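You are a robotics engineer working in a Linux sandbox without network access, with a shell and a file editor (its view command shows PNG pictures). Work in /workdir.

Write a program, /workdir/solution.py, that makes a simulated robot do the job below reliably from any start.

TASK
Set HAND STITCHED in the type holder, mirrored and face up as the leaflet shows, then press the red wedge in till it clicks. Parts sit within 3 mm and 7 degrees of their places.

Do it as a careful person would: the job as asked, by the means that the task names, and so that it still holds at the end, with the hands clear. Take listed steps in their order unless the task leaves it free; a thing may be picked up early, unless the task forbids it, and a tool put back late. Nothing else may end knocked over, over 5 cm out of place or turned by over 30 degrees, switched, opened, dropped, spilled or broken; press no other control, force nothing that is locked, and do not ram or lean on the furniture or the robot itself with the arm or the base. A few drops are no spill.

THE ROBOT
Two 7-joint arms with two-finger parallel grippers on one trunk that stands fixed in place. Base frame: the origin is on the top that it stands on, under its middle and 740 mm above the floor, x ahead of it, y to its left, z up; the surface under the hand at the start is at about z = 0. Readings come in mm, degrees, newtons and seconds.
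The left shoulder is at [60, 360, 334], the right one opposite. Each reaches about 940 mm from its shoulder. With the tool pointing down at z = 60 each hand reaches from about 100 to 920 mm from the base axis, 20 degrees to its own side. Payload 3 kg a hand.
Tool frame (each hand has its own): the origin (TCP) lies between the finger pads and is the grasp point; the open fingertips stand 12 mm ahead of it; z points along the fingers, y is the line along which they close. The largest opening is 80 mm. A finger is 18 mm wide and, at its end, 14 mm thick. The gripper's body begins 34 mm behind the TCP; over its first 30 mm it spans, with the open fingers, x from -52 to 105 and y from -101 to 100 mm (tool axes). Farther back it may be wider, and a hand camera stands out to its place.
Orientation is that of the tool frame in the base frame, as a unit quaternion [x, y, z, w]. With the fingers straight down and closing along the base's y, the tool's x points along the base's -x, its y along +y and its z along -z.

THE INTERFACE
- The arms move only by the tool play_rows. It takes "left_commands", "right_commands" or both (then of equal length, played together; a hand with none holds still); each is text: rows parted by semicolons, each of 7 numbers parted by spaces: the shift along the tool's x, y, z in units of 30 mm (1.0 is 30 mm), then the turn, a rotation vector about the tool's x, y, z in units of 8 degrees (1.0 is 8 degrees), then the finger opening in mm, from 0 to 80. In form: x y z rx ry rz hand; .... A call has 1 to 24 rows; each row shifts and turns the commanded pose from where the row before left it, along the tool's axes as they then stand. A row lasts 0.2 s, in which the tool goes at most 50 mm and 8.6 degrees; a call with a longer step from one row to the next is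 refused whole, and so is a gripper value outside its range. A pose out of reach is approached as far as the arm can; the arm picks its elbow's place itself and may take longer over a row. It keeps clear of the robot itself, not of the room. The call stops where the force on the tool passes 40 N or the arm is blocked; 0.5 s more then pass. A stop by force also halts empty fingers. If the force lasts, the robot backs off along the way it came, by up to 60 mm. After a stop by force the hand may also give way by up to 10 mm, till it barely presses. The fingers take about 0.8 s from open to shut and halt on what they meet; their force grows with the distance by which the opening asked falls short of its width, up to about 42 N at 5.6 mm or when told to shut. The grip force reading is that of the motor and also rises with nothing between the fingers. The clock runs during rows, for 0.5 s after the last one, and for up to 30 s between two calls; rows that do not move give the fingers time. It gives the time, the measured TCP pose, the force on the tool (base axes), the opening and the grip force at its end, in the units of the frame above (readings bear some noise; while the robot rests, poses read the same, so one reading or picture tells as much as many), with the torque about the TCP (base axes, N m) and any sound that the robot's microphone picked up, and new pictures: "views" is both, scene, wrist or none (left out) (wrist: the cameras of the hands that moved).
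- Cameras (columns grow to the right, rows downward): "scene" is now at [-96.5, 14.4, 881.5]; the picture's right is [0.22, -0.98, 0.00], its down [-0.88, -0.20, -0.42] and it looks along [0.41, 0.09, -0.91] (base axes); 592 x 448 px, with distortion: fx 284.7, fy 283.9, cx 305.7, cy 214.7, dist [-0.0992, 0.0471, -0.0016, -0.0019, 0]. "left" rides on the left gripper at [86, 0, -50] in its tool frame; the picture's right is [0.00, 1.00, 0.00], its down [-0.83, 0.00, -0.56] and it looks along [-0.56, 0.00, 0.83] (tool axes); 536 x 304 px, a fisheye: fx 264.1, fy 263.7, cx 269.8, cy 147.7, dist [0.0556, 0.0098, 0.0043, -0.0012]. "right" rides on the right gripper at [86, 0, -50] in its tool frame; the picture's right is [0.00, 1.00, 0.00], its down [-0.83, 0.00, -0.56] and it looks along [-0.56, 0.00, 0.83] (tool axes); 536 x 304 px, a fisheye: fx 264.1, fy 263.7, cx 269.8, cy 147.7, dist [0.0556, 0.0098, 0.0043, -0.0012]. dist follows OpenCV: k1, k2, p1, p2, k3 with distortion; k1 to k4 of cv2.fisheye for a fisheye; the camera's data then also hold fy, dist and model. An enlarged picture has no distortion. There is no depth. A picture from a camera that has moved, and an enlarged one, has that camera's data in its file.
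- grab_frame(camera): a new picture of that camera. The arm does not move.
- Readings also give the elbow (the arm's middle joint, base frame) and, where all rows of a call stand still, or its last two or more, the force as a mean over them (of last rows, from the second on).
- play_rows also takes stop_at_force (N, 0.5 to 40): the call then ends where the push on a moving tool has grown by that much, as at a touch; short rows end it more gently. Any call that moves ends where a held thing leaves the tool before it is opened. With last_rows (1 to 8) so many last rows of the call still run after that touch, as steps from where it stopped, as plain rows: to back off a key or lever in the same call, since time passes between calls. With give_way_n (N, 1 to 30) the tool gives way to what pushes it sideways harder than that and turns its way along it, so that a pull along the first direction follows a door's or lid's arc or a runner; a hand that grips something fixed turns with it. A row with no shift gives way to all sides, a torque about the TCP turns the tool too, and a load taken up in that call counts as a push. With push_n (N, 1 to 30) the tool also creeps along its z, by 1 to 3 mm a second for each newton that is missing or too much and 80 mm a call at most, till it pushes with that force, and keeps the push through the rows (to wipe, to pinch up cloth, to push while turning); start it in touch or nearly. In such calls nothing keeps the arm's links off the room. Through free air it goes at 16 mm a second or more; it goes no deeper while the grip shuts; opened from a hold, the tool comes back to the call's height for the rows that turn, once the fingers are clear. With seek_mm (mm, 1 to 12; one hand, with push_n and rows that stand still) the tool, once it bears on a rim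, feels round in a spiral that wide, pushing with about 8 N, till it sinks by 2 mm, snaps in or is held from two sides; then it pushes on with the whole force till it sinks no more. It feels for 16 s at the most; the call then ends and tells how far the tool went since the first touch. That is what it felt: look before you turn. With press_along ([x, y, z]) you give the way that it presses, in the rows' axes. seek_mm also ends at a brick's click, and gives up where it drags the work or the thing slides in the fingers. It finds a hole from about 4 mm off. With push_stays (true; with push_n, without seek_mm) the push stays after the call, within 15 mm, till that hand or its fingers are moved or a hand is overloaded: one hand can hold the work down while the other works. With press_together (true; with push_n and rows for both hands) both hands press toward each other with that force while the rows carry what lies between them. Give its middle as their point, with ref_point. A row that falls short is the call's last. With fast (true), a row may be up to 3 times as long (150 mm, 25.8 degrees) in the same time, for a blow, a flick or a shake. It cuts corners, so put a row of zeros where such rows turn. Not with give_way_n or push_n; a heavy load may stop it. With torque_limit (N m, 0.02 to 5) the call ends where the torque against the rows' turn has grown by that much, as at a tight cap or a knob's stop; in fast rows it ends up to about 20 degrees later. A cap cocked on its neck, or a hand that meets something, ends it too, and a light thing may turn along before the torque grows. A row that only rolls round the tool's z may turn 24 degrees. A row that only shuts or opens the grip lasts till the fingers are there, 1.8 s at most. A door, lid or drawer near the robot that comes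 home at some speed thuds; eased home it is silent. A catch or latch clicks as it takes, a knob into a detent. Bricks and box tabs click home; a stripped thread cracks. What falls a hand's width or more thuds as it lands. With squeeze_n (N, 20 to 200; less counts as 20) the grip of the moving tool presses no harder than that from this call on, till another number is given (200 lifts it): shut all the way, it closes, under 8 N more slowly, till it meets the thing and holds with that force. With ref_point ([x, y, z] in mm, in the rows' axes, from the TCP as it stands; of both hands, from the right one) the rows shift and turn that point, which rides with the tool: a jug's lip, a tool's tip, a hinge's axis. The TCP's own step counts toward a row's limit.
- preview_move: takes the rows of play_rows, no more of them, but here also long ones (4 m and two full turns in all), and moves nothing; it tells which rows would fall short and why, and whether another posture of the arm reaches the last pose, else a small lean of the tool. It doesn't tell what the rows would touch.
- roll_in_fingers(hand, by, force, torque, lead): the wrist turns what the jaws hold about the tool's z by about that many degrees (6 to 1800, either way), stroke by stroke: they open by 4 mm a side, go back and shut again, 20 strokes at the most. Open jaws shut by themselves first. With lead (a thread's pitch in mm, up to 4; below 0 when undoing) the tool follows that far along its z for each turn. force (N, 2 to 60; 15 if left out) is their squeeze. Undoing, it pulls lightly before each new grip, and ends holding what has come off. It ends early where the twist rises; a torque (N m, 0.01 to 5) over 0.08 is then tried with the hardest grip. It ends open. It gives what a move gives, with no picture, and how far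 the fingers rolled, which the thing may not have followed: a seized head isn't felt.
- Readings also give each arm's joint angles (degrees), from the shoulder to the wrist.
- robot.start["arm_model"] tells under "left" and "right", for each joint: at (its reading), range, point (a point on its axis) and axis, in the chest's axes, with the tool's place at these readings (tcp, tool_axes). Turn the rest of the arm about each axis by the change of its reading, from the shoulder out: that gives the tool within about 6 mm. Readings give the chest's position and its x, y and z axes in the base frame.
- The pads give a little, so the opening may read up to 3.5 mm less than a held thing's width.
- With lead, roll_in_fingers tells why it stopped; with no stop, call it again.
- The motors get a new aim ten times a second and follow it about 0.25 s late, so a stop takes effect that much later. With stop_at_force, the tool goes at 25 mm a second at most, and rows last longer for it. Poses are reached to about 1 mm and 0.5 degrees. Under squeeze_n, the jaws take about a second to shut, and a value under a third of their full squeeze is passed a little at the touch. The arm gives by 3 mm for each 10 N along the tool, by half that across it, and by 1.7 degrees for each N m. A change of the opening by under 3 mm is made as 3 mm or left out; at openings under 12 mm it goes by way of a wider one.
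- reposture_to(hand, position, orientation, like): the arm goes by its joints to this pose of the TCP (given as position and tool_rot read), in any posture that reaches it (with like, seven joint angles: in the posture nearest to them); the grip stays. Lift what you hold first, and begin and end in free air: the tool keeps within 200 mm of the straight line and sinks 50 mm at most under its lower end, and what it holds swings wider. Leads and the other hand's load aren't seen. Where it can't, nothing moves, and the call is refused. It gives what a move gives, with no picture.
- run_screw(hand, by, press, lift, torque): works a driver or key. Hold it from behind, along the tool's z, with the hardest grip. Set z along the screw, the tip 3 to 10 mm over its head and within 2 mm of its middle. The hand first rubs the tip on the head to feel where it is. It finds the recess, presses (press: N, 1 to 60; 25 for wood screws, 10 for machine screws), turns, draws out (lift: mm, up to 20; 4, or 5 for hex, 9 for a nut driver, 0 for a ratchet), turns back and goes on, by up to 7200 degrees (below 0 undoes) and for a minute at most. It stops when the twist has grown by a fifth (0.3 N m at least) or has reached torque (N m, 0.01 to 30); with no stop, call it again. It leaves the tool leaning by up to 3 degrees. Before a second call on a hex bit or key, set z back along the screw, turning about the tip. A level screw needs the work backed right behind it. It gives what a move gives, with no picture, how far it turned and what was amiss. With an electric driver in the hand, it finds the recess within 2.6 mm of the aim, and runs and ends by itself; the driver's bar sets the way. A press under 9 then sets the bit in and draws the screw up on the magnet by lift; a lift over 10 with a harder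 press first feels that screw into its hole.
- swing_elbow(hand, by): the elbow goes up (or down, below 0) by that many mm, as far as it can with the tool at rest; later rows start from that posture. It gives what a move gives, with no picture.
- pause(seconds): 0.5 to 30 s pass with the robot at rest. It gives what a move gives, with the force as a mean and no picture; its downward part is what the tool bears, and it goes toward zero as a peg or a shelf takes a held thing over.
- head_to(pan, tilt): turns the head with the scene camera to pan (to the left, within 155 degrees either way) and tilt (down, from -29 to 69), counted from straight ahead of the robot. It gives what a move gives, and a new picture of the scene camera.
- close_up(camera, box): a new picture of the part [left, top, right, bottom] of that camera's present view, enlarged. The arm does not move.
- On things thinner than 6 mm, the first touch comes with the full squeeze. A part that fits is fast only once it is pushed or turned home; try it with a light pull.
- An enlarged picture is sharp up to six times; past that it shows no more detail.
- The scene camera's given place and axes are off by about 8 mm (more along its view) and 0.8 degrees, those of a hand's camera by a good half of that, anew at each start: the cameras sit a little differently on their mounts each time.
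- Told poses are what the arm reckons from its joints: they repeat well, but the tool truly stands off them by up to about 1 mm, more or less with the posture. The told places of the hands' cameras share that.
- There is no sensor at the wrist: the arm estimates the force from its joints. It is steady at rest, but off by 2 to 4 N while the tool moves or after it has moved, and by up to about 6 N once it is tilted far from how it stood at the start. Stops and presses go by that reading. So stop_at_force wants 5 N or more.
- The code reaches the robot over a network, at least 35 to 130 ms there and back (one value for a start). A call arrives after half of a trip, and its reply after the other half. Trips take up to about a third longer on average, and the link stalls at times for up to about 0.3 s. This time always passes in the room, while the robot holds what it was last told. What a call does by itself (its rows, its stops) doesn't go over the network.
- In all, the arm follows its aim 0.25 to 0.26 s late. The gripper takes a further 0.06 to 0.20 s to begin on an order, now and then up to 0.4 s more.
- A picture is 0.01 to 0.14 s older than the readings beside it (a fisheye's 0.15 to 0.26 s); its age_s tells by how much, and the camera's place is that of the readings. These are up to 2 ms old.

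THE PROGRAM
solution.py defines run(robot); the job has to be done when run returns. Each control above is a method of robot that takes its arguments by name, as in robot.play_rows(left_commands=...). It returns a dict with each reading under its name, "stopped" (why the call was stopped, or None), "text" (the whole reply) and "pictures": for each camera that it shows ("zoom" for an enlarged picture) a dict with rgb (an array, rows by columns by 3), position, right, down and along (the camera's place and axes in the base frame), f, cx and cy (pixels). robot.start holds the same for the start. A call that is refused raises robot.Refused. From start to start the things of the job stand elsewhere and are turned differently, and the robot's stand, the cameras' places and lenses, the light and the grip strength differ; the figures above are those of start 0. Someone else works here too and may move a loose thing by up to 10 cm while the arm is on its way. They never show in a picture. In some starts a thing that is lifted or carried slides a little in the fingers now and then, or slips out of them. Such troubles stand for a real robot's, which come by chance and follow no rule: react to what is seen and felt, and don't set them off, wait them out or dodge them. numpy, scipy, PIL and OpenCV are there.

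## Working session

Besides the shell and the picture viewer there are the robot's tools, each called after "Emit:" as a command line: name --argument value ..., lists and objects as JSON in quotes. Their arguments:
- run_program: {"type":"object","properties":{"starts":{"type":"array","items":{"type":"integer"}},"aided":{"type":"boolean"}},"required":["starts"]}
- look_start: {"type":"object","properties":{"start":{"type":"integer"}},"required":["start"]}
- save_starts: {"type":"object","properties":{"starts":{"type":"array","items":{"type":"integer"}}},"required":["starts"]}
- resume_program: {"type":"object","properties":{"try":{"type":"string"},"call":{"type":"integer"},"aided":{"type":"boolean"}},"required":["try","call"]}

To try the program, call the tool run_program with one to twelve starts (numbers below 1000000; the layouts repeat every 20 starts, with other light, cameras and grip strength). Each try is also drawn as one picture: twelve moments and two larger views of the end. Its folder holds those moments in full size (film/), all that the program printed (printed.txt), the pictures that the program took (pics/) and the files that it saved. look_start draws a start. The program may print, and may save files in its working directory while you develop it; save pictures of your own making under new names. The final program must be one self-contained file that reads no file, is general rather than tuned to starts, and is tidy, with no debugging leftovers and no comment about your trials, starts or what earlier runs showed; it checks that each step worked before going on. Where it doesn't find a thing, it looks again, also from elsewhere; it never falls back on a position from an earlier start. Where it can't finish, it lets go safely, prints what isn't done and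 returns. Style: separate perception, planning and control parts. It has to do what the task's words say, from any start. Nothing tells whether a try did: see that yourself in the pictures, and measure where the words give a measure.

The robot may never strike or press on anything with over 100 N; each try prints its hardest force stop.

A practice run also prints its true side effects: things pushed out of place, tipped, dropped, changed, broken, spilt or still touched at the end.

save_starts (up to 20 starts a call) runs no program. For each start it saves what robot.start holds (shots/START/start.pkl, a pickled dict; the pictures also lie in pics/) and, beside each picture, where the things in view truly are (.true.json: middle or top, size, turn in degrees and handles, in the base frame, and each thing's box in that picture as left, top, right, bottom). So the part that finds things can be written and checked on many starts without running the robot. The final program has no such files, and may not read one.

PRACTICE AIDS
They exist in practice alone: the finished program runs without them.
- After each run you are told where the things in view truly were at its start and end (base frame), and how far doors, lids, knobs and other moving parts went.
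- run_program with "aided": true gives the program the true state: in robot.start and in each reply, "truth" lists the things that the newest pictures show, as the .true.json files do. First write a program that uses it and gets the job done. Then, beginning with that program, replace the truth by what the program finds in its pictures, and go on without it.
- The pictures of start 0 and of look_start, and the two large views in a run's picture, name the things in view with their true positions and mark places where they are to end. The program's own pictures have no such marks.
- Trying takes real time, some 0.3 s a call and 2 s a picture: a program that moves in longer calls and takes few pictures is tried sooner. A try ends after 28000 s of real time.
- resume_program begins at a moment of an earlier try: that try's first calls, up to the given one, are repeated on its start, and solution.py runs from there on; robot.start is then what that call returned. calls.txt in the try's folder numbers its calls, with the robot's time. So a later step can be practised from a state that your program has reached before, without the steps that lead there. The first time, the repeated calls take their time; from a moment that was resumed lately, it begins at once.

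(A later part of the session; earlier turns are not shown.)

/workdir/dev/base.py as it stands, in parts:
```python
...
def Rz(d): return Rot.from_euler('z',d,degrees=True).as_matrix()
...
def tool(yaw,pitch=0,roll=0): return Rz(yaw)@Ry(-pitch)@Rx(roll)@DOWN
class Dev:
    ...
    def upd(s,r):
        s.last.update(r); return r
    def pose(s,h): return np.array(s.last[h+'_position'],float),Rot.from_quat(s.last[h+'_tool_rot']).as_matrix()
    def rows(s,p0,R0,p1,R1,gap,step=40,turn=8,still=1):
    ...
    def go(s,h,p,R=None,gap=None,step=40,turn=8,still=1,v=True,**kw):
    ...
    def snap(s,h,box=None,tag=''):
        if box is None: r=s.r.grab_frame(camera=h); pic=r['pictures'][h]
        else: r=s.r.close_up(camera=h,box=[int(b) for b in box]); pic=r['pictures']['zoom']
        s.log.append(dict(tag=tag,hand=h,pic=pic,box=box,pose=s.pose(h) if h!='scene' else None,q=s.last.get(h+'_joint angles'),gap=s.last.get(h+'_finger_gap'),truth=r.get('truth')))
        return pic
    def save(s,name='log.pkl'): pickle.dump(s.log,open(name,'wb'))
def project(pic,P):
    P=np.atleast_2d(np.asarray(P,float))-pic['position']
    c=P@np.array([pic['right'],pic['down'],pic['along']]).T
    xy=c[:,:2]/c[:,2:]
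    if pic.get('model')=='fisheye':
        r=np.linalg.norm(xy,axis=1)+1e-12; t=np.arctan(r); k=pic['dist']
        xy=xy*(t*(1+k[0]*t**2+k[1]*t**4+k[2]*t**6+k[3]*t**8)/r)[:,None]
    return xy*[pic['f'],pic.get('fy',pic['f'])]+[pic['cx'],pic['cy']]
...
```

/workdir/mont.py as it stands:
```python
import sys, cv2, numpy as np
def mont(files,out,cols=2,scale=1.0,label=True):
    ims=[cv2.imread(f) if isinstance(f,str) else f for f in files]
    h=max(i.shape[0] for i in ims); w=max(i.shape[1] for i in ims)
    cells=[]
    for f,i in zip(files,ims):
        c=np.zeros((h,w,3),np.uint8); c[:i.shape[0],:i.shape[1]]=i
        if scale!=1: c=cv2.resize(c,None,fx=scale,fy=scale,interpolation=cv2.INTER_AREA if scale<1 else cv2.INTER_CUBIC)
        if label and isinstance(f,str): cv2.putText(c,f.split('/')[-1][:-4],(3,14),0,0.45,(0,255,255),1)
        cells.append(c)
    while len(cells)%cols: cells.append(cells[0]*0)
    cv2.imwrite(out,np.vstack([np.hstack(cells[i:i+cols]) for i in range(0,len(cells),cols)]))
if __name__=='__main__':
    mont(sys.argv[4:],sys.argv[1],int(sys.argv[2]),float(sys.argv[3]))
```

View /workdir/v.png

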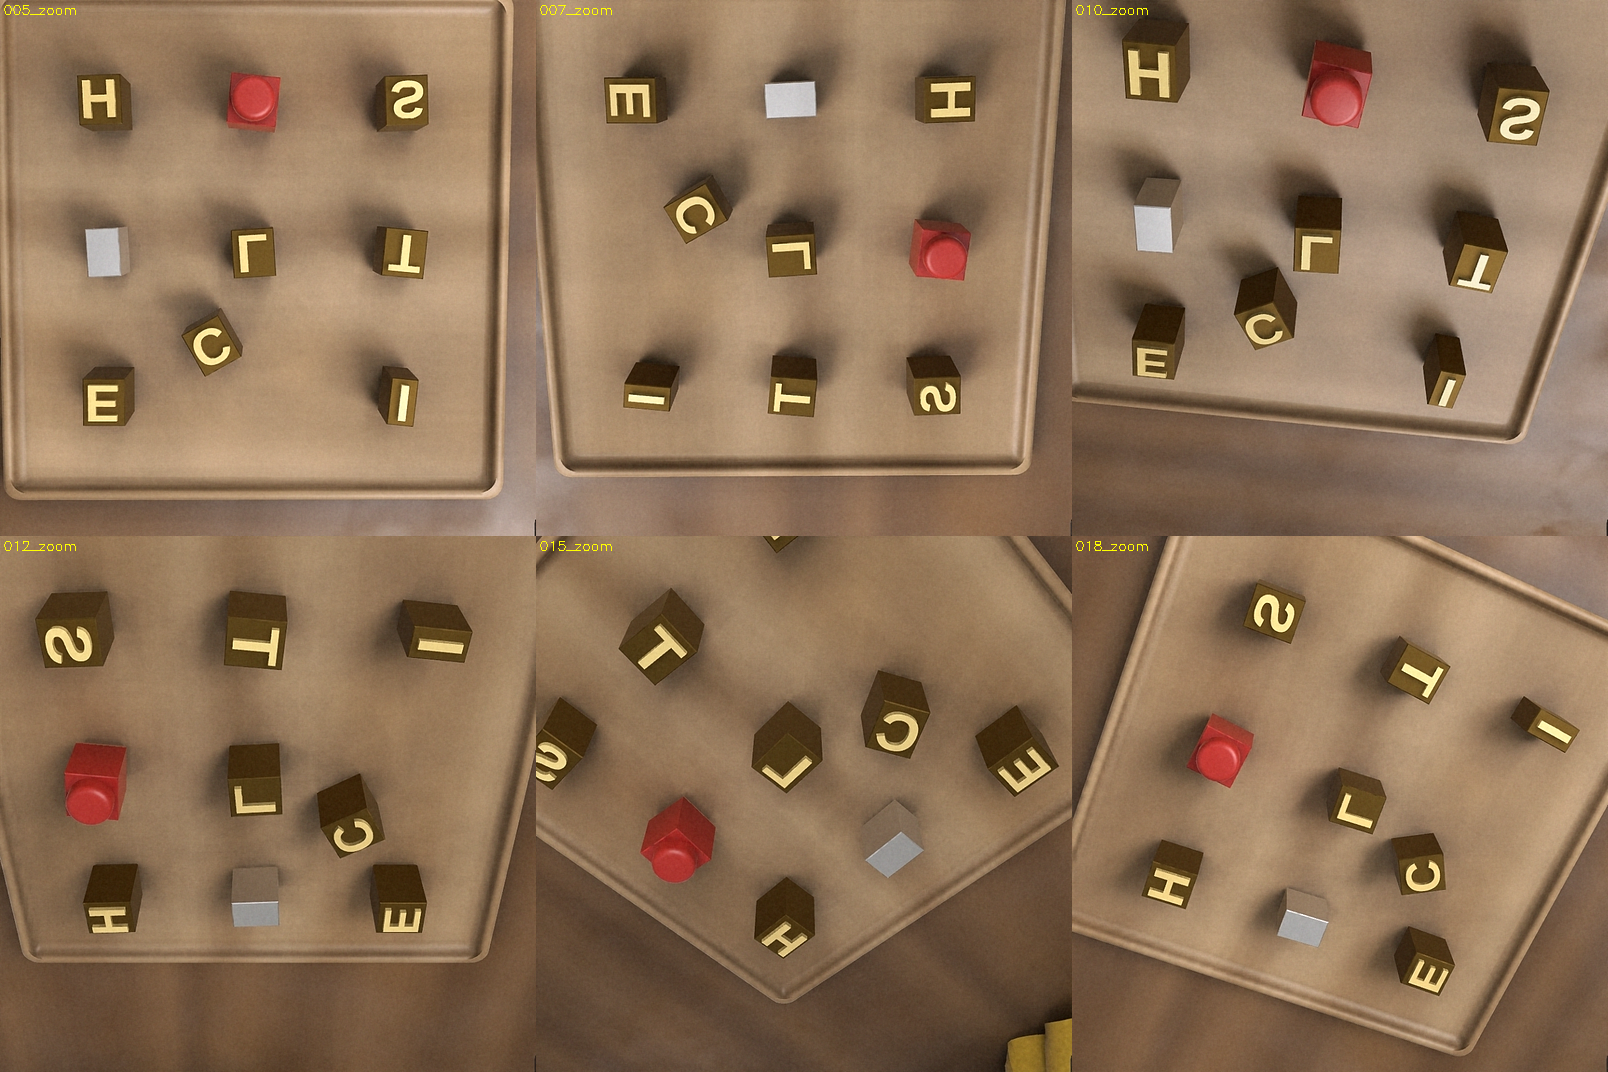

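View /workdir/v2.png

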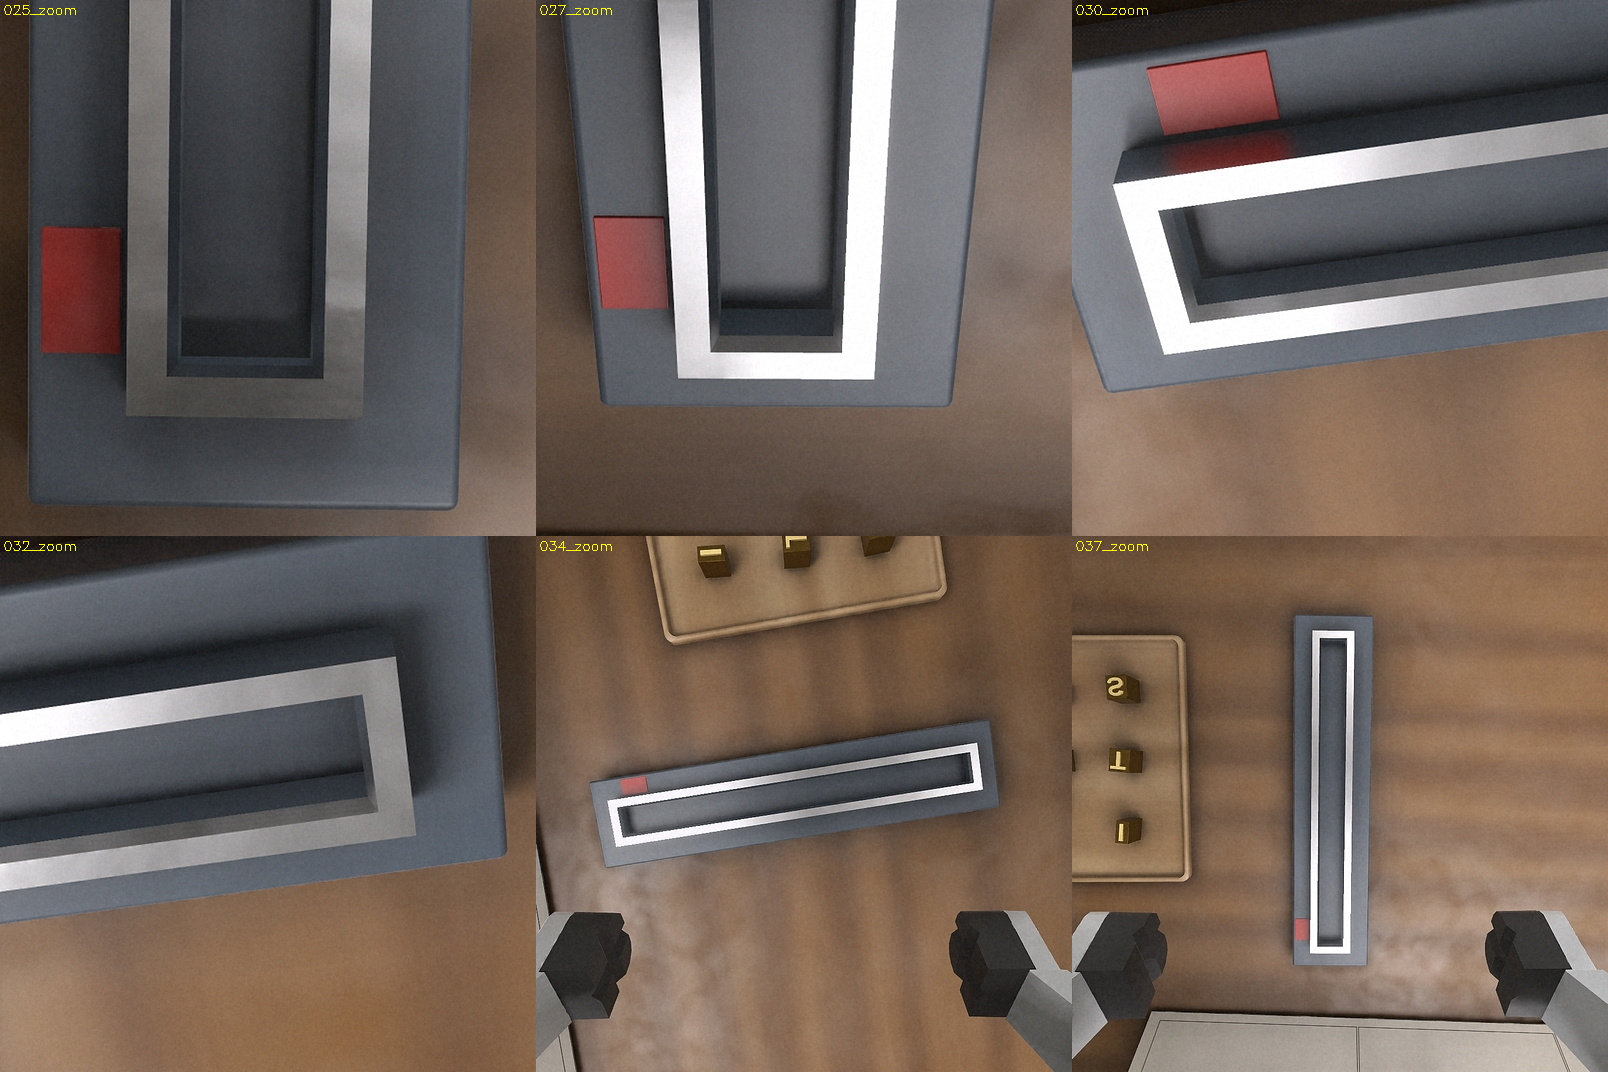

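```bash
cd /workdir && cat > dev/fit1.py <<'E'
import sys; sys.path.insert(0,'dev')
from base import *
from scipy.optimize import least_squares
L=[l for l in pickle.load(open('runs/005_start0/log.pkl','rb'))]
H=[l for l in L if l['tag']=='holder'][:6]
T=[l for l in L if l['tag']=='tray']
def cam(pic,c):
    R=np.array([pic['right'],pic['down'],pic['along']]).T
    R=Rot.from_matrix(R).as_matrix()
    q=dict(pic); R2=R@Rot.from_rotvec(np.radians(c[3:6])).as_matrix()
    q['position']=pic['position']+R@c[:3]; q['right'],q['down'],q['along']=R2.T
    return q
# manual points: (view, name, u, v)
obs=[(0,'o+-',126,414.5),(0,'o++',362.5,418),(0,'i+-',166.5,376),(0,'i++',323.5,379),(0,'l+-',180,356.5),(0,'l++',310.5,358.5),(0,'m0',42,226.5),(0,'m1',120.5,228),(0,'m2',119.5,353.5),(0,'m3',41.5,351.5),(0,'p+-',29,502),(0,'p++',457.5,509),
(1,'o+-',678.5-536,378),(1,'o++',874.5-536,379.5),(1,'i+-',710.5-536,352),(1,'i++',842-536,352.5),(1,'l+-',720-536,335),(1,'l++',833-536,336),(1,'f+-',721-536,308),(1,'f++',831-536,309),(1,'m0',594-536,217),(1,'m1',664-536,218),(1,'m2',667.5-536,308.5),(1,'m3',600.5-536,307.5),(1,'p+-',601-536,404),(1,'p++',951-536,406),
(2,'o+-',1113.5-1072,184.5),(2,'o++',1164.5-1072,354),(2,'i+-',1158-1072,210),(2,'i++',1190.5-1072,323),(2,'l++',1197-1072,305),(2,'f++',1203-1072,277),(2,'m3',1147-1072,69),(2,'m0',1267-1072,52),(2,'m1',1279-1072,119),(2,'m2',1165-1072,134.5),(2,'p++',1108-1072,392),(2,'b+-',1123-1072,152),
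(3,'o--',396,657-536),(3,'o-+',415.5,835-536),(3,'i--',362.5,695-536),(3,'i-+',376,812-536),(3,'p-+',507,855-536),
(4,'o+-',608-536,800.5-536),(4,'o++',617.5-536,846.5-536),(4,'o--',976.5-536,743.5-536),(4,'o-+',983-536,789.5-536),(4,'p--',990-536,721-536),(4,'p-+',999-536,806-536),(4,'p+-',590-536,781-536),(4,'p++',606-536,867-536),
(5,'o--',1312.5-1072,631-536),(5,'o-+',1354.5-1072,631.5-536),(5,'o+-',1310.5-1072,952.5-536),(5,'o++',1350-1072,953-536)]
g0=dict(oL=115,oW=14.5,iL=110,iW=9.7,lL=108,lW=8.3,lz=22,fz=16,pL=127.5,pW=28,pz=16,bz=16,mx0=92,mx1=108,my0=-26,my1=-16,mz=16.5,oz=25)
K=list(g0)
def pt(n,g):
    if n[0]=='m': return [[g['mx0'],g['my0']],[g['mx0'],g['my1']],[g['mx1'],g['my1']],[g['mx1'],g['my0']]][int(n[1])]+[g['mz']]
    sx,sy=[1 if c=='+' else -1 for c in n[1:]]
    a={'f':'l','b':'o'}.get(n[0],n[0]); z={'i':'oz'}.get(n[0],n[0]+'z')
    return [sx*g[a+'L'],sy*g[a+'W'],g[z]]
tr=[(0,'H',99.5,98.5),(0,'T',404,253),(0,'I',403,402.5),(0,'E',102.5,404),(1,'H',950-536,101),(1,'E',631.5-536,101),(1,'I',647-536,395),(1,'T',792-536,398),(2,'H',1150-1072,69),(2,'E',1151.5-1072,362),(2,'I',1446-1072,391.5),(3,'H',108.5,919-536),(3,'E',405,919.5-536),(3,'I',441,646-536),(4,'H',785-536,937-536),(4,'E',1027-536,773-536),(5,'H',1168-1072,887-536),(5,'E',1429-1072,975-536),(5,'I',1555-1072,734-536)]
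tn='HEI'
def res(x):
    c=x[:6]; h=x[6:9]; g=dict(zip(K,x[9:9+len(K)])); P=x[9+len(K):].reshape(-1,3); r=[]
    for v,n,u,w in obs:
        p=Rz(h[2])@pt(n,g)+[h[0],h[1],0]
        r+=list(project(cam(H[v]['pic'],c),p)[0]-[u,w])
    for v,n,u,w in tr:
        if n in tn: r+=list(project(cam(T[v]['pic'],c),P[tn.index(n)])[0]-[u,w])
    return np.array(r)
x0=np.r_[np.zeros(6),320,-8,-1,list(g0.values()),245,-255,28,345,-255,28,345,-155,28]
s=least_squares(res,x0,loss='soft_l1')
print(s.x[:6],s.x[6:9],dict(zip(K,s.x[9:].round(2).tolist())),s.x[9+len(K):]); print(np.sqrt(np.mean(s.fun**2)),s.fun.round(1))
for l in L: 
    p,R=l['pose']; pic=l['pic']; print(l['box'],pic['f'],pic['cx'],pic['cy'],R.T@(pic['position']-p),(R.T@pic['along'])*1000,pic['age_s'])
E
python3 dev/fit1.py
```

```text
[ 2.    6.08 -4.78  0.08  0.5  -0.05] [320.58  -7.47  -0.77] {'oL': 113.34, 'oW': 14.31, 'iL': 108.49, 'iW': 9.48, 'lL': 106.95, 'lW': 8.06, 'lz': 22.81, 'fz': 16.15, 'pL': 127.1, 'pW': 27.87, 'pz': 14.66, 'bz': 16.18, 'mx0': 91.09, 'mx1': 107.02, 'my0': -26.01, 'my1': -16.11, 'mz': 16.42, 'oz': 24.91} [ 244.51 -254.56   25.66  345.29 -254.07   26.97  345.21 -154.02   26.24]
1.063414470895742 [-0.1  0.1 -0.7  0.3 -0.2 -0.5 -0.5 -0.9 -0.8  4.1  0.2  4.2 -0.  -0.1 -0.2 -0.2 -0.4 -0.9 -0.2 -0.2 -0.5  0.4 -1.2 -0.1  0.2  0.  -0.4 -0.1  0.4  0.1  0.3  0.6  1.2 -0.1 -0.6 -0.3  2.2 -0.3  0.2
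 -0.4  0.3  0.5  0.2  0.1  1.7  0.2  2.1  0.7  0.7 -0.5  0.3 -0.2  0.2 -0.4  0.2  0.1  0.4  0.1 -0.4  0.1  2.9 -0.   0.9  1.4  0.1 -0.2 -0.8 -0.9  1.1 -0.8 -0.3  0.3 -1.1  0.  -0.  -0.  -0.5 -0.4
  0.4  0.4 -0.1 -0.5  2.   0.2 -0.7  0.6  0.2 -0.3 -0.7 -0.2  0.3 -0.5 -0.4  0.1 -1.  -1.6  0.7  0.6 -0.1  0.3  0.3  0.6  0.3  0.   0.1  0.3 -0.7  0.4 -0.6  0.4  0.7 -0.2 -0.1  0.3  1.6 -0.9  1.1
 -3.  -1.5 -0.8 -0.5  1.9 -1.6  1.6 -0.5  0.3 -2.2 -0.2 -0.1 -1.5 -3.3  0.5 -0.6 -0.1 -0.8  0.3 -2.  -3.9  1.5 -0.4  0.6  2.7 -0.1 -0.2]
[185, 63, 355, 233] 783.1 267.0 266.9 [ 86.14   1.34 -49.99] [-562.18   -1.45  826.97] 0.202
[185, 63, 355, 233] 783.1 267.0 266.9 [ 84.84  -0.11 -50.51] [-561.64    0.32  827.45] 0.192
[185, 63, 355, 233] 783.1 267.0 266.9 [ 86.19   1.38 -50.15] [-562.25    0.95  826.9 ] 0.2
[185, 63, 355, 233] 783.1 267.0 266.9 [ 87.49  -0.02 -49.87] [-563.2     1.37  826.4 ] 0.199
[185, 63, 355, 233] 783.1 267.0 266.9 [ 87.35  -0.76 -49.89] [-561.15    1.39  827.61] 0.21
[185, 63, 355, 233] 783.1 267.0 266.9 [ 87.21   0.57 -49.56] [-563.25   -0.86  826.35] 0.188
[185, 63, 355, 233] 783.1 267.0 266.9 [ 85.52   0.66 -50.13] [-562.97   -1.32  826.49] 0.183
[215, 93, 325, 203] 1253.8 266.6 266.3 [ 85.87   0.98 -49.82] [-561.96    0.88  827.16] 0.211
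[215, 93, 325, 203] 1253.8 266.6 266.3 [ 86.31   1.15 -49.77] [-562.75   -0.6   826.63] 0.208
[215, 93, 325, 203] 1253.8 266.6 266.3 [ 85.45   0.26 -50.11] [-560.89   -0.47  827.93] 0.209
[215, 93, 325, 203] 1253.8 266.6 266.3 [ 84.98  -0.21 -49.97] [-561.2     1.6   827.74] 0.206
[130, 8, 410, 288] 425.9 267.3 267.1 [ 85.55   0.04 -50.49] [-561.5    -0.27  827.47] 0.214
[130, 8, 410, 288] 425.9 267.3 267.1 [ 86.1    0.96 -50.27] [-562.56    0.46  826.76] 0.205
[130, 8, 410, 288] 425.9 267.3 267.1 [ 87.18   0.67 -49.15] [-563.78   -0.7   826.04] 0.209
```

View /workdir/runs/005_start0/film.png

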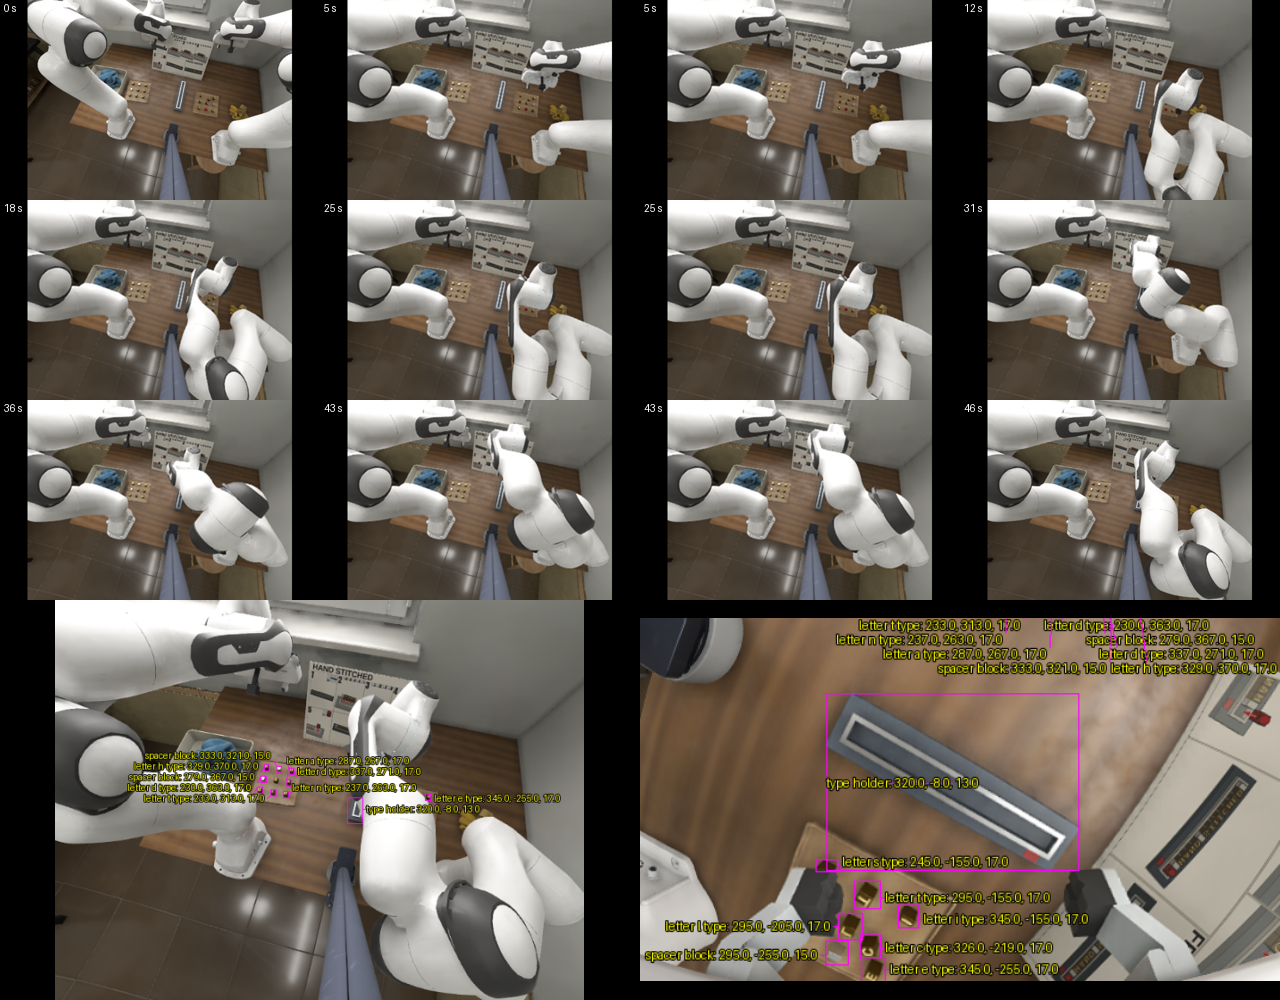

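```bash
cd /workdir && python3 - <<'E'
import pickle,numpy as np
np.set_printoptions(precision=3,suppress=True,linewidth=200)
from scipy.spatial.transform import Rotation as Rot
for s in (0,5,19):
    d=pickle.load(open(f'shots/{s}/start.pkl','rb'))
    for h in ('left','right'):
        m=d['arm_model'][h]
        # bring to zero
        T=np.eye(4); pts=[];ax=[]
        for i in range(7):
            a=np.array(m['axis'][i]);a/=np.linalg.norm(a);p=np.array(m['point'][i])
            pts.append(T[:3,:3]@p+T[:3,3]);ax.append(T[:3,:3]@a)
            R=Rot.from_rotvec(a*np.radians(-m['at'][i])).as_matrix();M=np.eye(4);M[:3,:3]=R;M[:3,3]=p-R@p;T=T@M
        print(s,h,m['range']); 
        if s==0: print(np.c_[pts,ax]); 
        print(T[:3,:3]@m['tcp']+T[:3,3],(T[:3,:3]@np.array(m['tool_axes']).T).ravel())
E
```

```text
0 left [[-164.0, 164.0], [-99.0, 99.0], [-164.0, 164.0], [6.0, 174.0], [-164.0, 164.0], [-33.0, 179.0], [-209.0, 119.0]]
[[ 60.    360.      0.      0.      0.     -1.   ]
 [ 60.    360.      0.      0.      1.      0.   ]
 [ 60.036 359.979 316.057   0.      0.     -1.   ]
 [142.503 360.037 316.06    0.      1.     -0.   ]
 [ 59.967 360.006 700.038   0.     -0.     -1.   ]
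 [ 59.967 360.006 700.038   0.      1.     -0.   ]
 [-27.978 360.066 807.106  -0.     -0.     -1.   ]]
[-28.006 360.    907.106] [ 1.  0.  0. -0.  1.  0. -0. -0.  1.]
0 right [[-164.0, 164.0], [-99.0, 99.0], [-164.0, 164.0], [6.0, 174.0], [-164.0, 164.0], [-33.0, 179.0], [-209.0, 119.0]]
[[  60.    -360.       0.       0.       0.       1.   ]
 [  60.    -360.       0.      -0.       1.       0.   ]
 [  59.999 -359.981  316.082    0.      -0.       1.   ]
 [ 142.51  -359.979  315.992   -0.       1.      -0.   ]
 [  60.032 -360.019  700.009    0.      -0.       1.   ]
 [  60.032 -360.019  700.009   -0.       1.      -0.   ]
 [ -27.987 -360.005  806.969    0.       0.       1.   ]]
[ -27.93  -359.979  906.969] [ 1. -0.  0.  0.  1.  0. -0. -0.  1.]
5 left [[-164.0, 164.0], [-99.0, 99.0], [-164.0, 164.0], [6.0, 174.0], [-164.0, 164.0], [-33.0, 179.0], [-209.0, 119.0]]
[-27.821 360.077 907.023] [ 1. -0.  0.  0.  1.  0. -0. -0.  1.]
5 right [[-164.0, 164.0], [-99.0, 99.0], [-164.0, 164.0], [6.0, 174.0], [-164.0, 164.0], [-33.0, 179.0], [-209.0, 119.0]]
[ -28.098 -360.052  907.041] [ 1.  0. -0. -0.  1. -0.  0.  0.  1.]
19 left [[-164.0, 164.0], [-99.0, 99.0], [-164.0, 164.0], [6.0, 174.0], [-164.0, 164.0], [-33.0, 179.0], [-209.0, 119.0]]
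[-27.97  360.036 907.001] [ 1.  0. -0. -0.  1.  0.  0. -0.  1.]
19 right [[-164.0, 164.0], [-99.0, 99.0], [-164.0, 164.0], [6.0, 174.0], [-164.0, 164.0], [-33.0, 179.0], [-209.0, 119.0]]
[ -27.985 -360.067  907.05 ] [ 1. -0. -0.  0.  1. -0.  0.  0.  1.]
```

```bash
cd /workdir && cat >> dev/base.py <<'E'
def truth(r,*names):
    return [(t['name'],t['centre'],t.get('yaw'),t.get('tilt')) for t in (r.get('truth') or []) if any(n in t['name'] for n in names)]
FB=[205,174,335,304]
E
cat > dev/e3.py <<'E'
def run(robot):
    d=Dev(robot); h='right'
    d.go('left',[450,330,330],tool(0))
    d.go(h,[400,-233,200],tool(-45),gap=40)
    d.snap(h,[300,204,400,304],'pad')
    d.go(h,[345,-255,70],tool(-90),gap=26,still=3)
    d.snap(h,[170,104,370,304],'pre')
    d.go(h,[345,-255,27.5],tool(-90),step=10,still=3)
    d.snap(h,FB,'at')
    r=d.go(h,[345,-255,27.5],tool(-90),gap=0,still=6)
    d.snap(h,FB,'grip')
    d.go(h,[345,-255,70],tool(-90),step=15)
    d.snap(h,FB,'held')
    HR=Rz(-0.77); H0=np.array([320.5,-8.3,0]); R=tool(-0.77)
    P=lambda x,z,y=0: H0+HR@[x,y,z]
    d.go(h,P(-90,70),R,step=25)
    d.go(h,P(-90,52),R,step=10,still=3)
    d.snap(h,[170,104,370,304],'hover')
    for z in (47,44,41,39.5,38.5,37.5):
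        d.go(h,P(-90,z),R,step=2,still=3)
    d.snap(h,FB,'in')
    for x in (-96,-99,-100,-101,-102,-103,-105):
        d.go(h,P(x,39.5),R,step=2,still=3)
    d.snap(h,FB,'slid')
    d.go(h,P(-104,39.5),R,gap=24,still=4)
    d.go(h,P(-104,80),R)
    d.snap(h,[170,104,370,304],'after')
    print(truth(d.last,'holder',' e '))
    d.save()
E
cat dev/base.py dev/e3.py > solution.py
```

```text
(no output)
```

Emit:
run_program --starts '[0]' --aided true

```text
start 0: the program ran to its end; ended at 40 s after 32 calls; force stops 0; side effects: none; picture: runs/006_start0/film.png
truly, at the start (base frame, mm): type holder middle [320.0, -8.0, 13.0], turned -1.0 degrees; spacer block middle [295.0, -255.0, 15.0], turned -87.0 degrees; letter d type middle [230.0, 363.0, 17.0], turned -84.0 degrees; letter e type middle [345.0, -255.0, 17.0], turned -90.0 degrees; letter h type middle [245.0, -255.0, 17.0], turned 92.0 degrees; letter c type middle [326.0, -219.0, 17.0], turned -61.0 degrees; letter t type middle [295.0, -155.0, 17.0], turned -95.0 degrees; letter i type middle [345.0, -155.0, 17.0], turned -96.0 degrees; letter t type middle [233.0, 313.0, 17.0], turned -86.0 degrees; letter s type middle [245.0, -155.0, 17.0], turned -88.0 degrees; spacer block middle [279.0, 367.0, 15.0], turned -80.0 degrees; letter d type middle [337.0, 271.0, 17.0], turned -82.0 degrees; letter n type middle [237.0, 263.0, 17.0], turned 97.0 degrees; letter a type middle [287.0, 267.0, 17.0], turned -80.0 degrees; letter h type middle [329.0, 370.0, 17.0], turned -80.0 degrees; spacer block middle [333.0, 321.0, 15.0], turned 3.0 degrees
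truly, at the end (base frame, mm): type holder middle [316.0, -8.0, 13.0], turned -1.0 degrees; spacer block middle [295.0, -255.0, 15.0], turned -87.0 degrees; letter d type middle [230.0, 363.0, 17.0], turned -84.0 degrees; letter e type middle [216.0, -6.0, 28.0], turned -1.0 degrees; letter h type middle [245.0, -255.0, 17.0], turned 92.0 degrees; letter c type middle [326.0, -219.0, 17.0], turned -61.0 degrees; letter t type middle [295.0, -155.0, 17.0], turned -95.0 degrees; letter i type middle [345.0, -155.0, 17.0], turned -96.0 degrees; letter t type middle [233.0, 313.0, 17.0], turned -86.0 degrees; letter s type middle [245.0, -155.0, 17.0], turned -88.0 degrees; spacer block middle [279.0, 367.0, 15.0], turned -80.0 degrees; letter d type middle [337.0, 271.0, 17.0], turned -82.0 degrees; letter n type middle [237.0, 263.0, 17.0], turned 97.0 degrees; letter a type middle [287.0, 267.0, 17.0], turned -80.0 degrees; letter h type middle [329.0, 370.0, 17.0], turned -80.0 degrees; spacer block middle [333.0, 321.0, 15.0], turned 3.0 degrees
5.0 41.8 q [41.9, 14.3, 17.1, 155.6, -23.1, 11.5, 82.0]  
right go [230.51  -7.09  47.  ] err [-0.41  0.99  0.2 ] [-0.23  0.12 -0.03] F [1.1, -1.1, -0.3] gap 15.0 41.9 q [42.3, 15.7, 16.7, 154.9, -23.4, 11.2, 82.2]  
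right go [230.51  -7.09  44.  ] err [-0.11 -0.31 -0.7 ] [ 0.35  0.34 -0.15] F [1.3, -0.6, -1.1] gap 15.0 42.2 q [42.6, 16.4, 15.9, 155.0, -24.1, 9.9, 82.5]  
right go [230.51  -7.09  41.  ] err [0.49 0.09 0.2 ] [-0.   -0.46 -0.03] F [1.9, -0.2, -2.4] gap 15.0 42.0 q [44.6, 16.8, 13.9, 154.6, -25.9, 9.9, 84.2]  
right go [230.51  -7.09  39.5 ] err [-0.21 -0.21  0.5 ] [-0.11  0.12 -0.03] F [1.5, 0.3, -1.8] gap 15.0 41.6 q [43.8, 17.0, 14.7, 154.5, -25.1, 10.1, 83.4]  
right go [230.51  -7.09  38.5 ] err [-0.31 -0.21  0.1 ] [-0.11  0.12 -0.03] F [0.5, 0.0, 0.8] gap 15.0 41.9 q [44.1, 17.3, 14.3, 154.5, -25.4, 9.8, 83.7]  
right go [230.51  -7.09  37.5 ] err [0.69 0.29 1.2 ] [ 0.11 -0.12  0.31] F [-1.6, -2.5, 5.9] gap 15.0 42.1 q [44.6, 17.4, 13.7, 154.5, -26.0, 9.4, 83.9]  
right go [224.51  -7.01  39.5 ] err [ 0.29  0.21 -0.9 ] [ 0.11 -0.23  0.2 ] F [1.2, 1.0, 2.1] gap 15.0 41.8 q [45.8, 17.1, 13.3, 155.0, -26.4, 9.0, 85.2]  
right go [221.51  -6.97  39.5 ] err [-0.81 -0.33 -0.7 ] [ 0.    0.23 -0.38] F [2.2, 0.0, 0.4] gap 15.0 42.2 q [45.2, 17.0, 14.3, 155.2, -25.3, 9.2, 85.0]  
right go [220.51  -6.96  39.5 ] err [ 0.19 -0.24  0.  ] [0.   0.23 0.2 ] F [2.0, -0.8, -0.7] gap 15.0 42.1 q [44.9, 16.8, 14.6, 155.3, -25.3, 9.4, 84.5]  
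right go [219.51  -6.94  39.5 ] err [ 0.79  0.54 -0.3 ] [ 0.11 -0.46  0.08] F [3.3, -2.3, -1.3] gap 15.0 41.6 q [46.5, 16.8, 13.1, 155.3, -26.5, 9.0, 86.0]  
right go [218.51  -6.93  39.5 ] err [1.79 0.33 0.  ] [ 0.23 -0.23 -0.03] F [8.4, -0.8, -3.7] gap 15.0 42.0 q [46.1, 16.7, 13.5, 155.4, -26.1, 9.0, 85.6]  
right go [217.51  -6.92  39.5 ] err [0.89 0.02 1.1 ] [-0.35 -0.23 -0.15] F [10.9, -1.1, -1.8] gap 15.0 42.0 q [46.3, 16.5, 13.8, 155.3, -25.8, 9.8, 85.9]  
right go [215.51  -6.89  39.5 ] err [ 0.89 -0.01  1.2 ] [ 0.12  0.34 -0.26] F [12.3, 0.1, 0.6] gap 15.0 42.2 q [45.2, 16.5, 14.9, 155.7, -24.7, 9.2, 85.0]  
right go [216.51  -6.9   39.5 ] err [-4.61 -0.2  -2.1 ] [-0.34  0.23  0.2 ] F [0.1, -0.2, 0.1] gap 23.9 0.0 q [46.9, 17.0, 13.8, 155.6, -25.8, 9.2, 86.2]  
right go [216.51  -6.9   80.  ] err [ 0.29 -0.4   0.1 ] [0.12 0.23 0.08] F [-0.7, -2.3, -0.8] gap 23.9 0.0 q [37.1, 8.0, 25.9, 158.0, -12.1, 15.2, 75.1]  
[('type holder', [316.0, -8.0, 13.0], -1.0, 0), ('letter e type', [216.0, -6.0, 28.0], -1.0, 0)]
```

```bash
cd /workdir && head -9 runs/006_start0/printed.txt | cut -c1-170; f=(runs/006_start0/pics/*zoom.png); python3 mont.py v.png 3 1 ${f[@]:0:9}
```

```text
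left go [450. 330. 330.] err [-0.2 -0.2 -0.3] [-0.11 -0.11 -0.11] F [-0.6, -0.6, -0.4] gap 80.0 0.0 q [7.3, -27.5, -2.7, 146.8, -1.4, 60.6, 5.5]  
right go [ 400. -233.  200.] err [-0.1 -0.9  0.7] [-0.15 -0.06 -0.03] F [0.5, -1.0, 0.3] gap 40.0 0.0 q [9.9, -19.6, 11.5, 161.2, 5.9, 38.3, 61.1]  
right go [ 345. -255.   70.] err [ 0.2  0.6 -0.5] [0.41 0.24 0.16] F [-1.0, 0.3, -1.8] gap 26.0 0.0 q [-0.7, 1.3, 20.6, 172.0, -0.1, 7.0, 109.9]  
right go [ 345.  -255.    27.5] err [ 0.1 -0.6  0.2] [-0.16 -0.16 -0.  ] F [0.9, -0.3, -1.5] gap 26.0 0.0 q [20.7, 13.5, -4.0, 169.5, -13.1, -3.1, 119.8]  
right go [ 345.  -255.    27.5] err [-0.1  0.5  0. ] [-0.16 -0.16 -0.  ] F [1.5, -0.8, -1.1] gap 15.0 42.2 q [20.9, 13.5, -3.9, 169.4, -12.9, -3.1, 119.9]  
right go [ 345. -255.   70.] err [0.1 0.1 0.1] [-0.24  0.08 -0.  ] F [-0.5, -1.0, -2.7] gap 15.0 41.9 q [17.9, 1.0, 2.1, 172.0, -1.2, 7.2, 111.1]  
right go [230.51  -7.09  70.  ] err [0.99 0.49 0.8 ] [ 0.35  0.34 -0.03] F [0.0, -3.4, -1.1] gap 15.0 42.1 q [37.3, 10.8, 23.0, 156.5, -15.8, 14.0, 76.0]  
right go [230.51  -7.09  52.  ] err [ 0.29 -1.21  0.7 ] [-0.12 -0.34 -0.03] F [0.3, -0.3, -0.6] gap 15.0 41.8 q [41.9, 14.3, 17.1, 155.6, -23.1, 11.5, 82.0]  
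right go [230.51  -7.09  47.  ] err [-0.41  0.99  0.2 ] [-0.23  0.12 -0.03] F [1.1, -1.1, -0.3] gap 15.0 41.9 q [42.3, 15.7, 16.7, 154.9, -23.4, 11.2, 82.2]  
```

View /workdir/v.png

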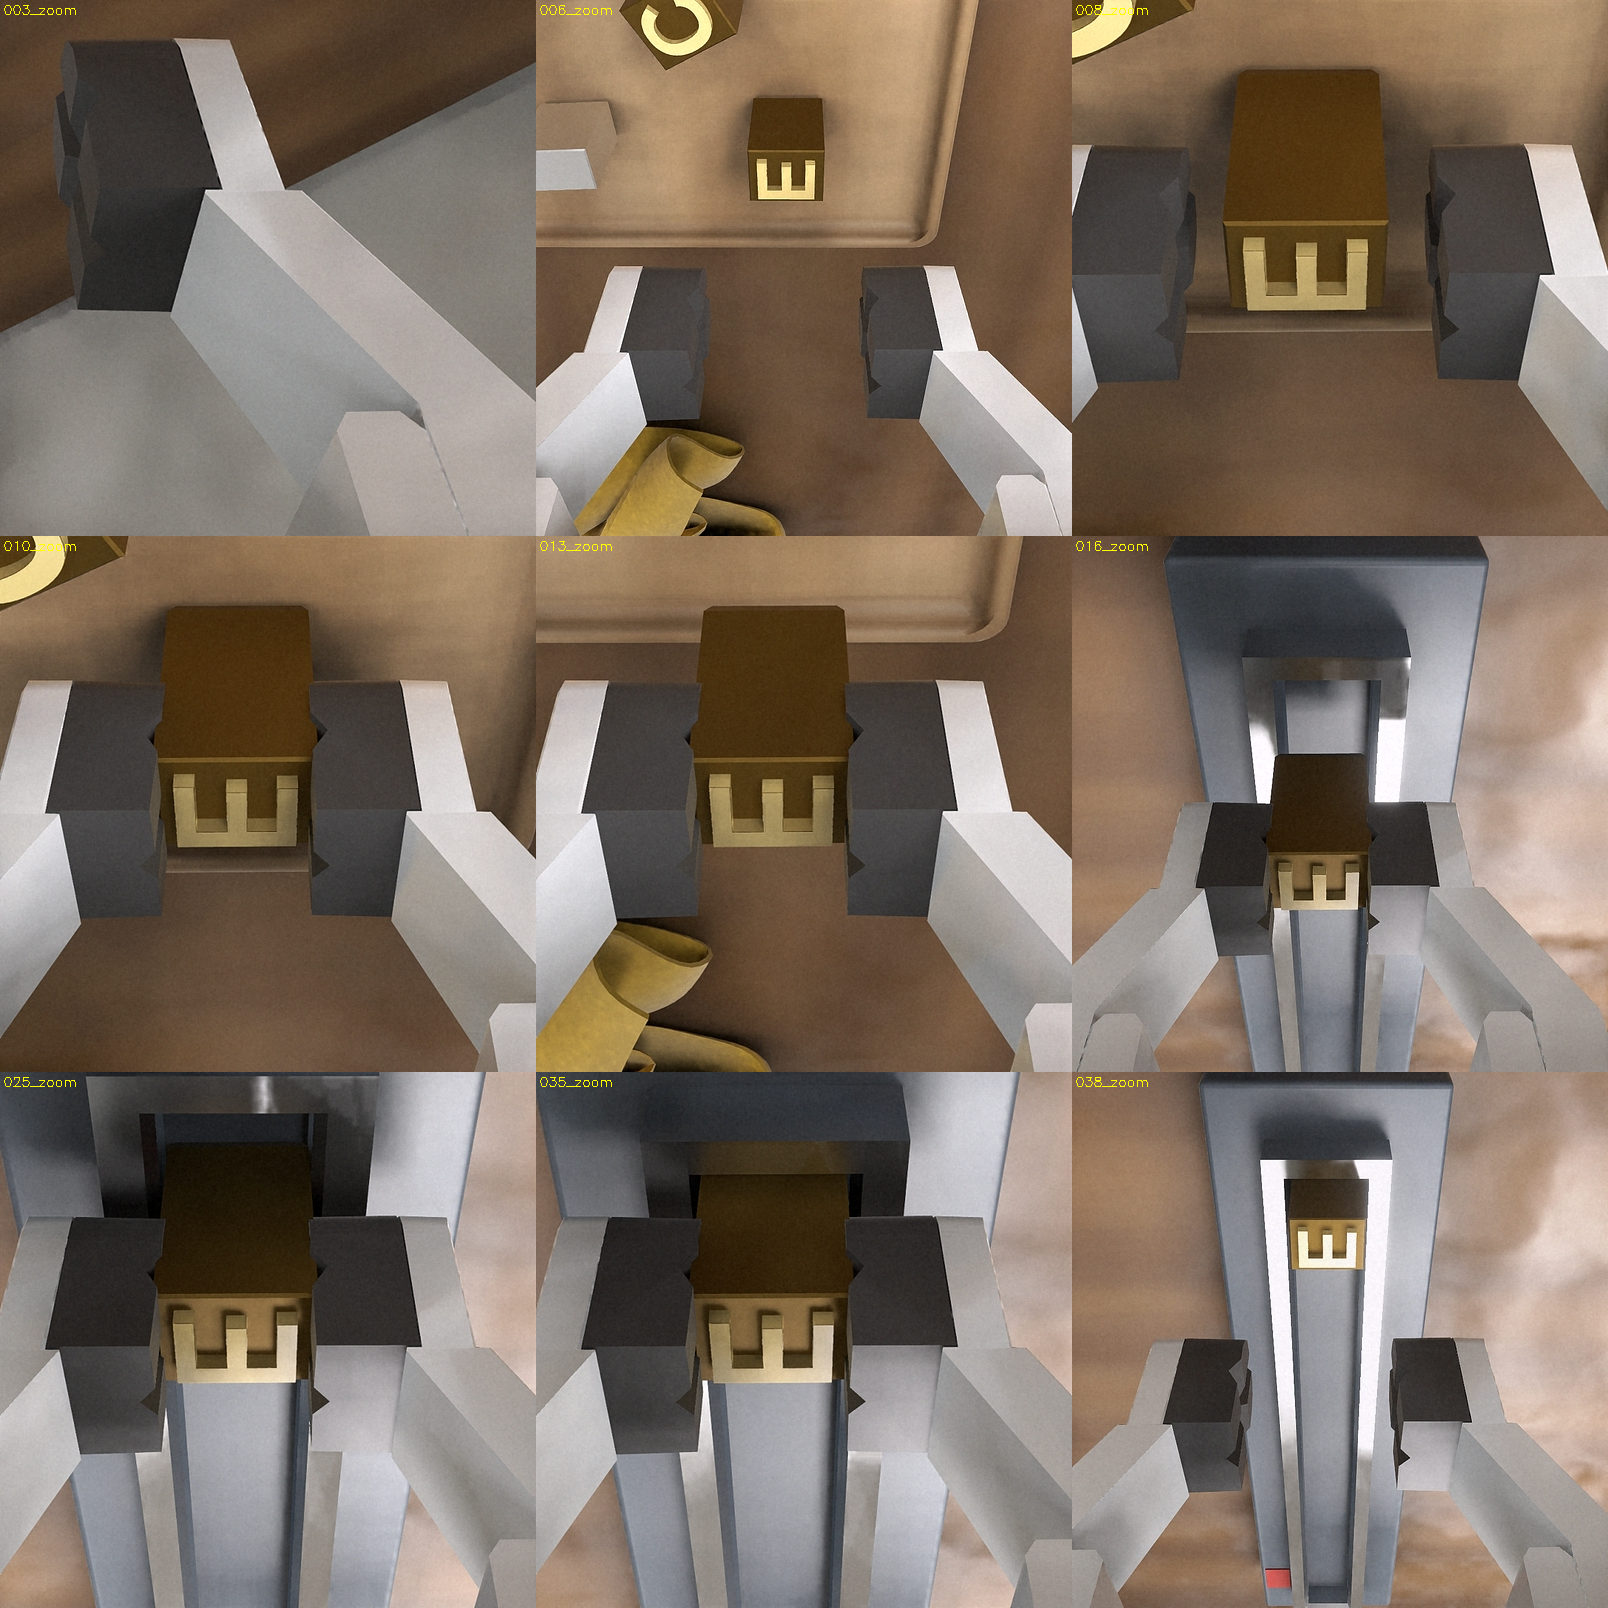

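```bash
cd /workdir
cat > dev/e4.py <<'E'
def run(robot):
    d=Dev(robot); h='right'
    r=robot.reposture_to(hand='left',position=[330,560,480],orientation=Rot.from_matrix(tool(40)).as_quat().tolist()); d.upd(r)
    print(r['t'],r['left_position'],r['left_joint angles'],r['stopped'],[k for k in r if not k.startswith(('left','right'))])
    d.go(h,[450,-233,330],tool(0),gap=30)
    p0,R0=d.pose(h)
    for tgt,R in (([330,360,30],tool(95)),([260,470,30],tool(95)),([230,-340,30],tool(0)),([330,360,30],tool(-90))):
        rows=d.rows(p0,R0,np.array(tgt,float),R,30)[:24]
        r=robot.preview_move(right_commands=';'.join(rows)); print({k:v for k,v in r.items() if k!='truth'})
    # tilt clearance on bare table
    for pitch in (50,60,-35,-45):
        d.go(h,[330,-90,120],tool(90,pitch),v=False) if 0 else d.go(h,[300,130,130],tool(0,pitch),v=False)
        d.go(h,[300,130,75],tool(0,pitch),v=False,still=3)
        r=d.go(h,[300,130,10],tool(0,pitch),step=4,stop_at_force=6,still=0)
        print(pitch,d.pose(h)[0],r['t'])
        d.go(h,[300,130,130],tool(0,pitch),v=False)
    t0=d.last['t']
    r=robot.reposture_to(hand=h,position=[330,300,80],orientation=Rot.from_matrix(tool(95)).as_quat().tolist(),like=[60,50,10,60,0,60,-30]); d.upd(r)
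    print(r['t']-t0,r['text'])
E
cat dev/base.py dev/e4.py > solution.py
```

```text
(no output)
```

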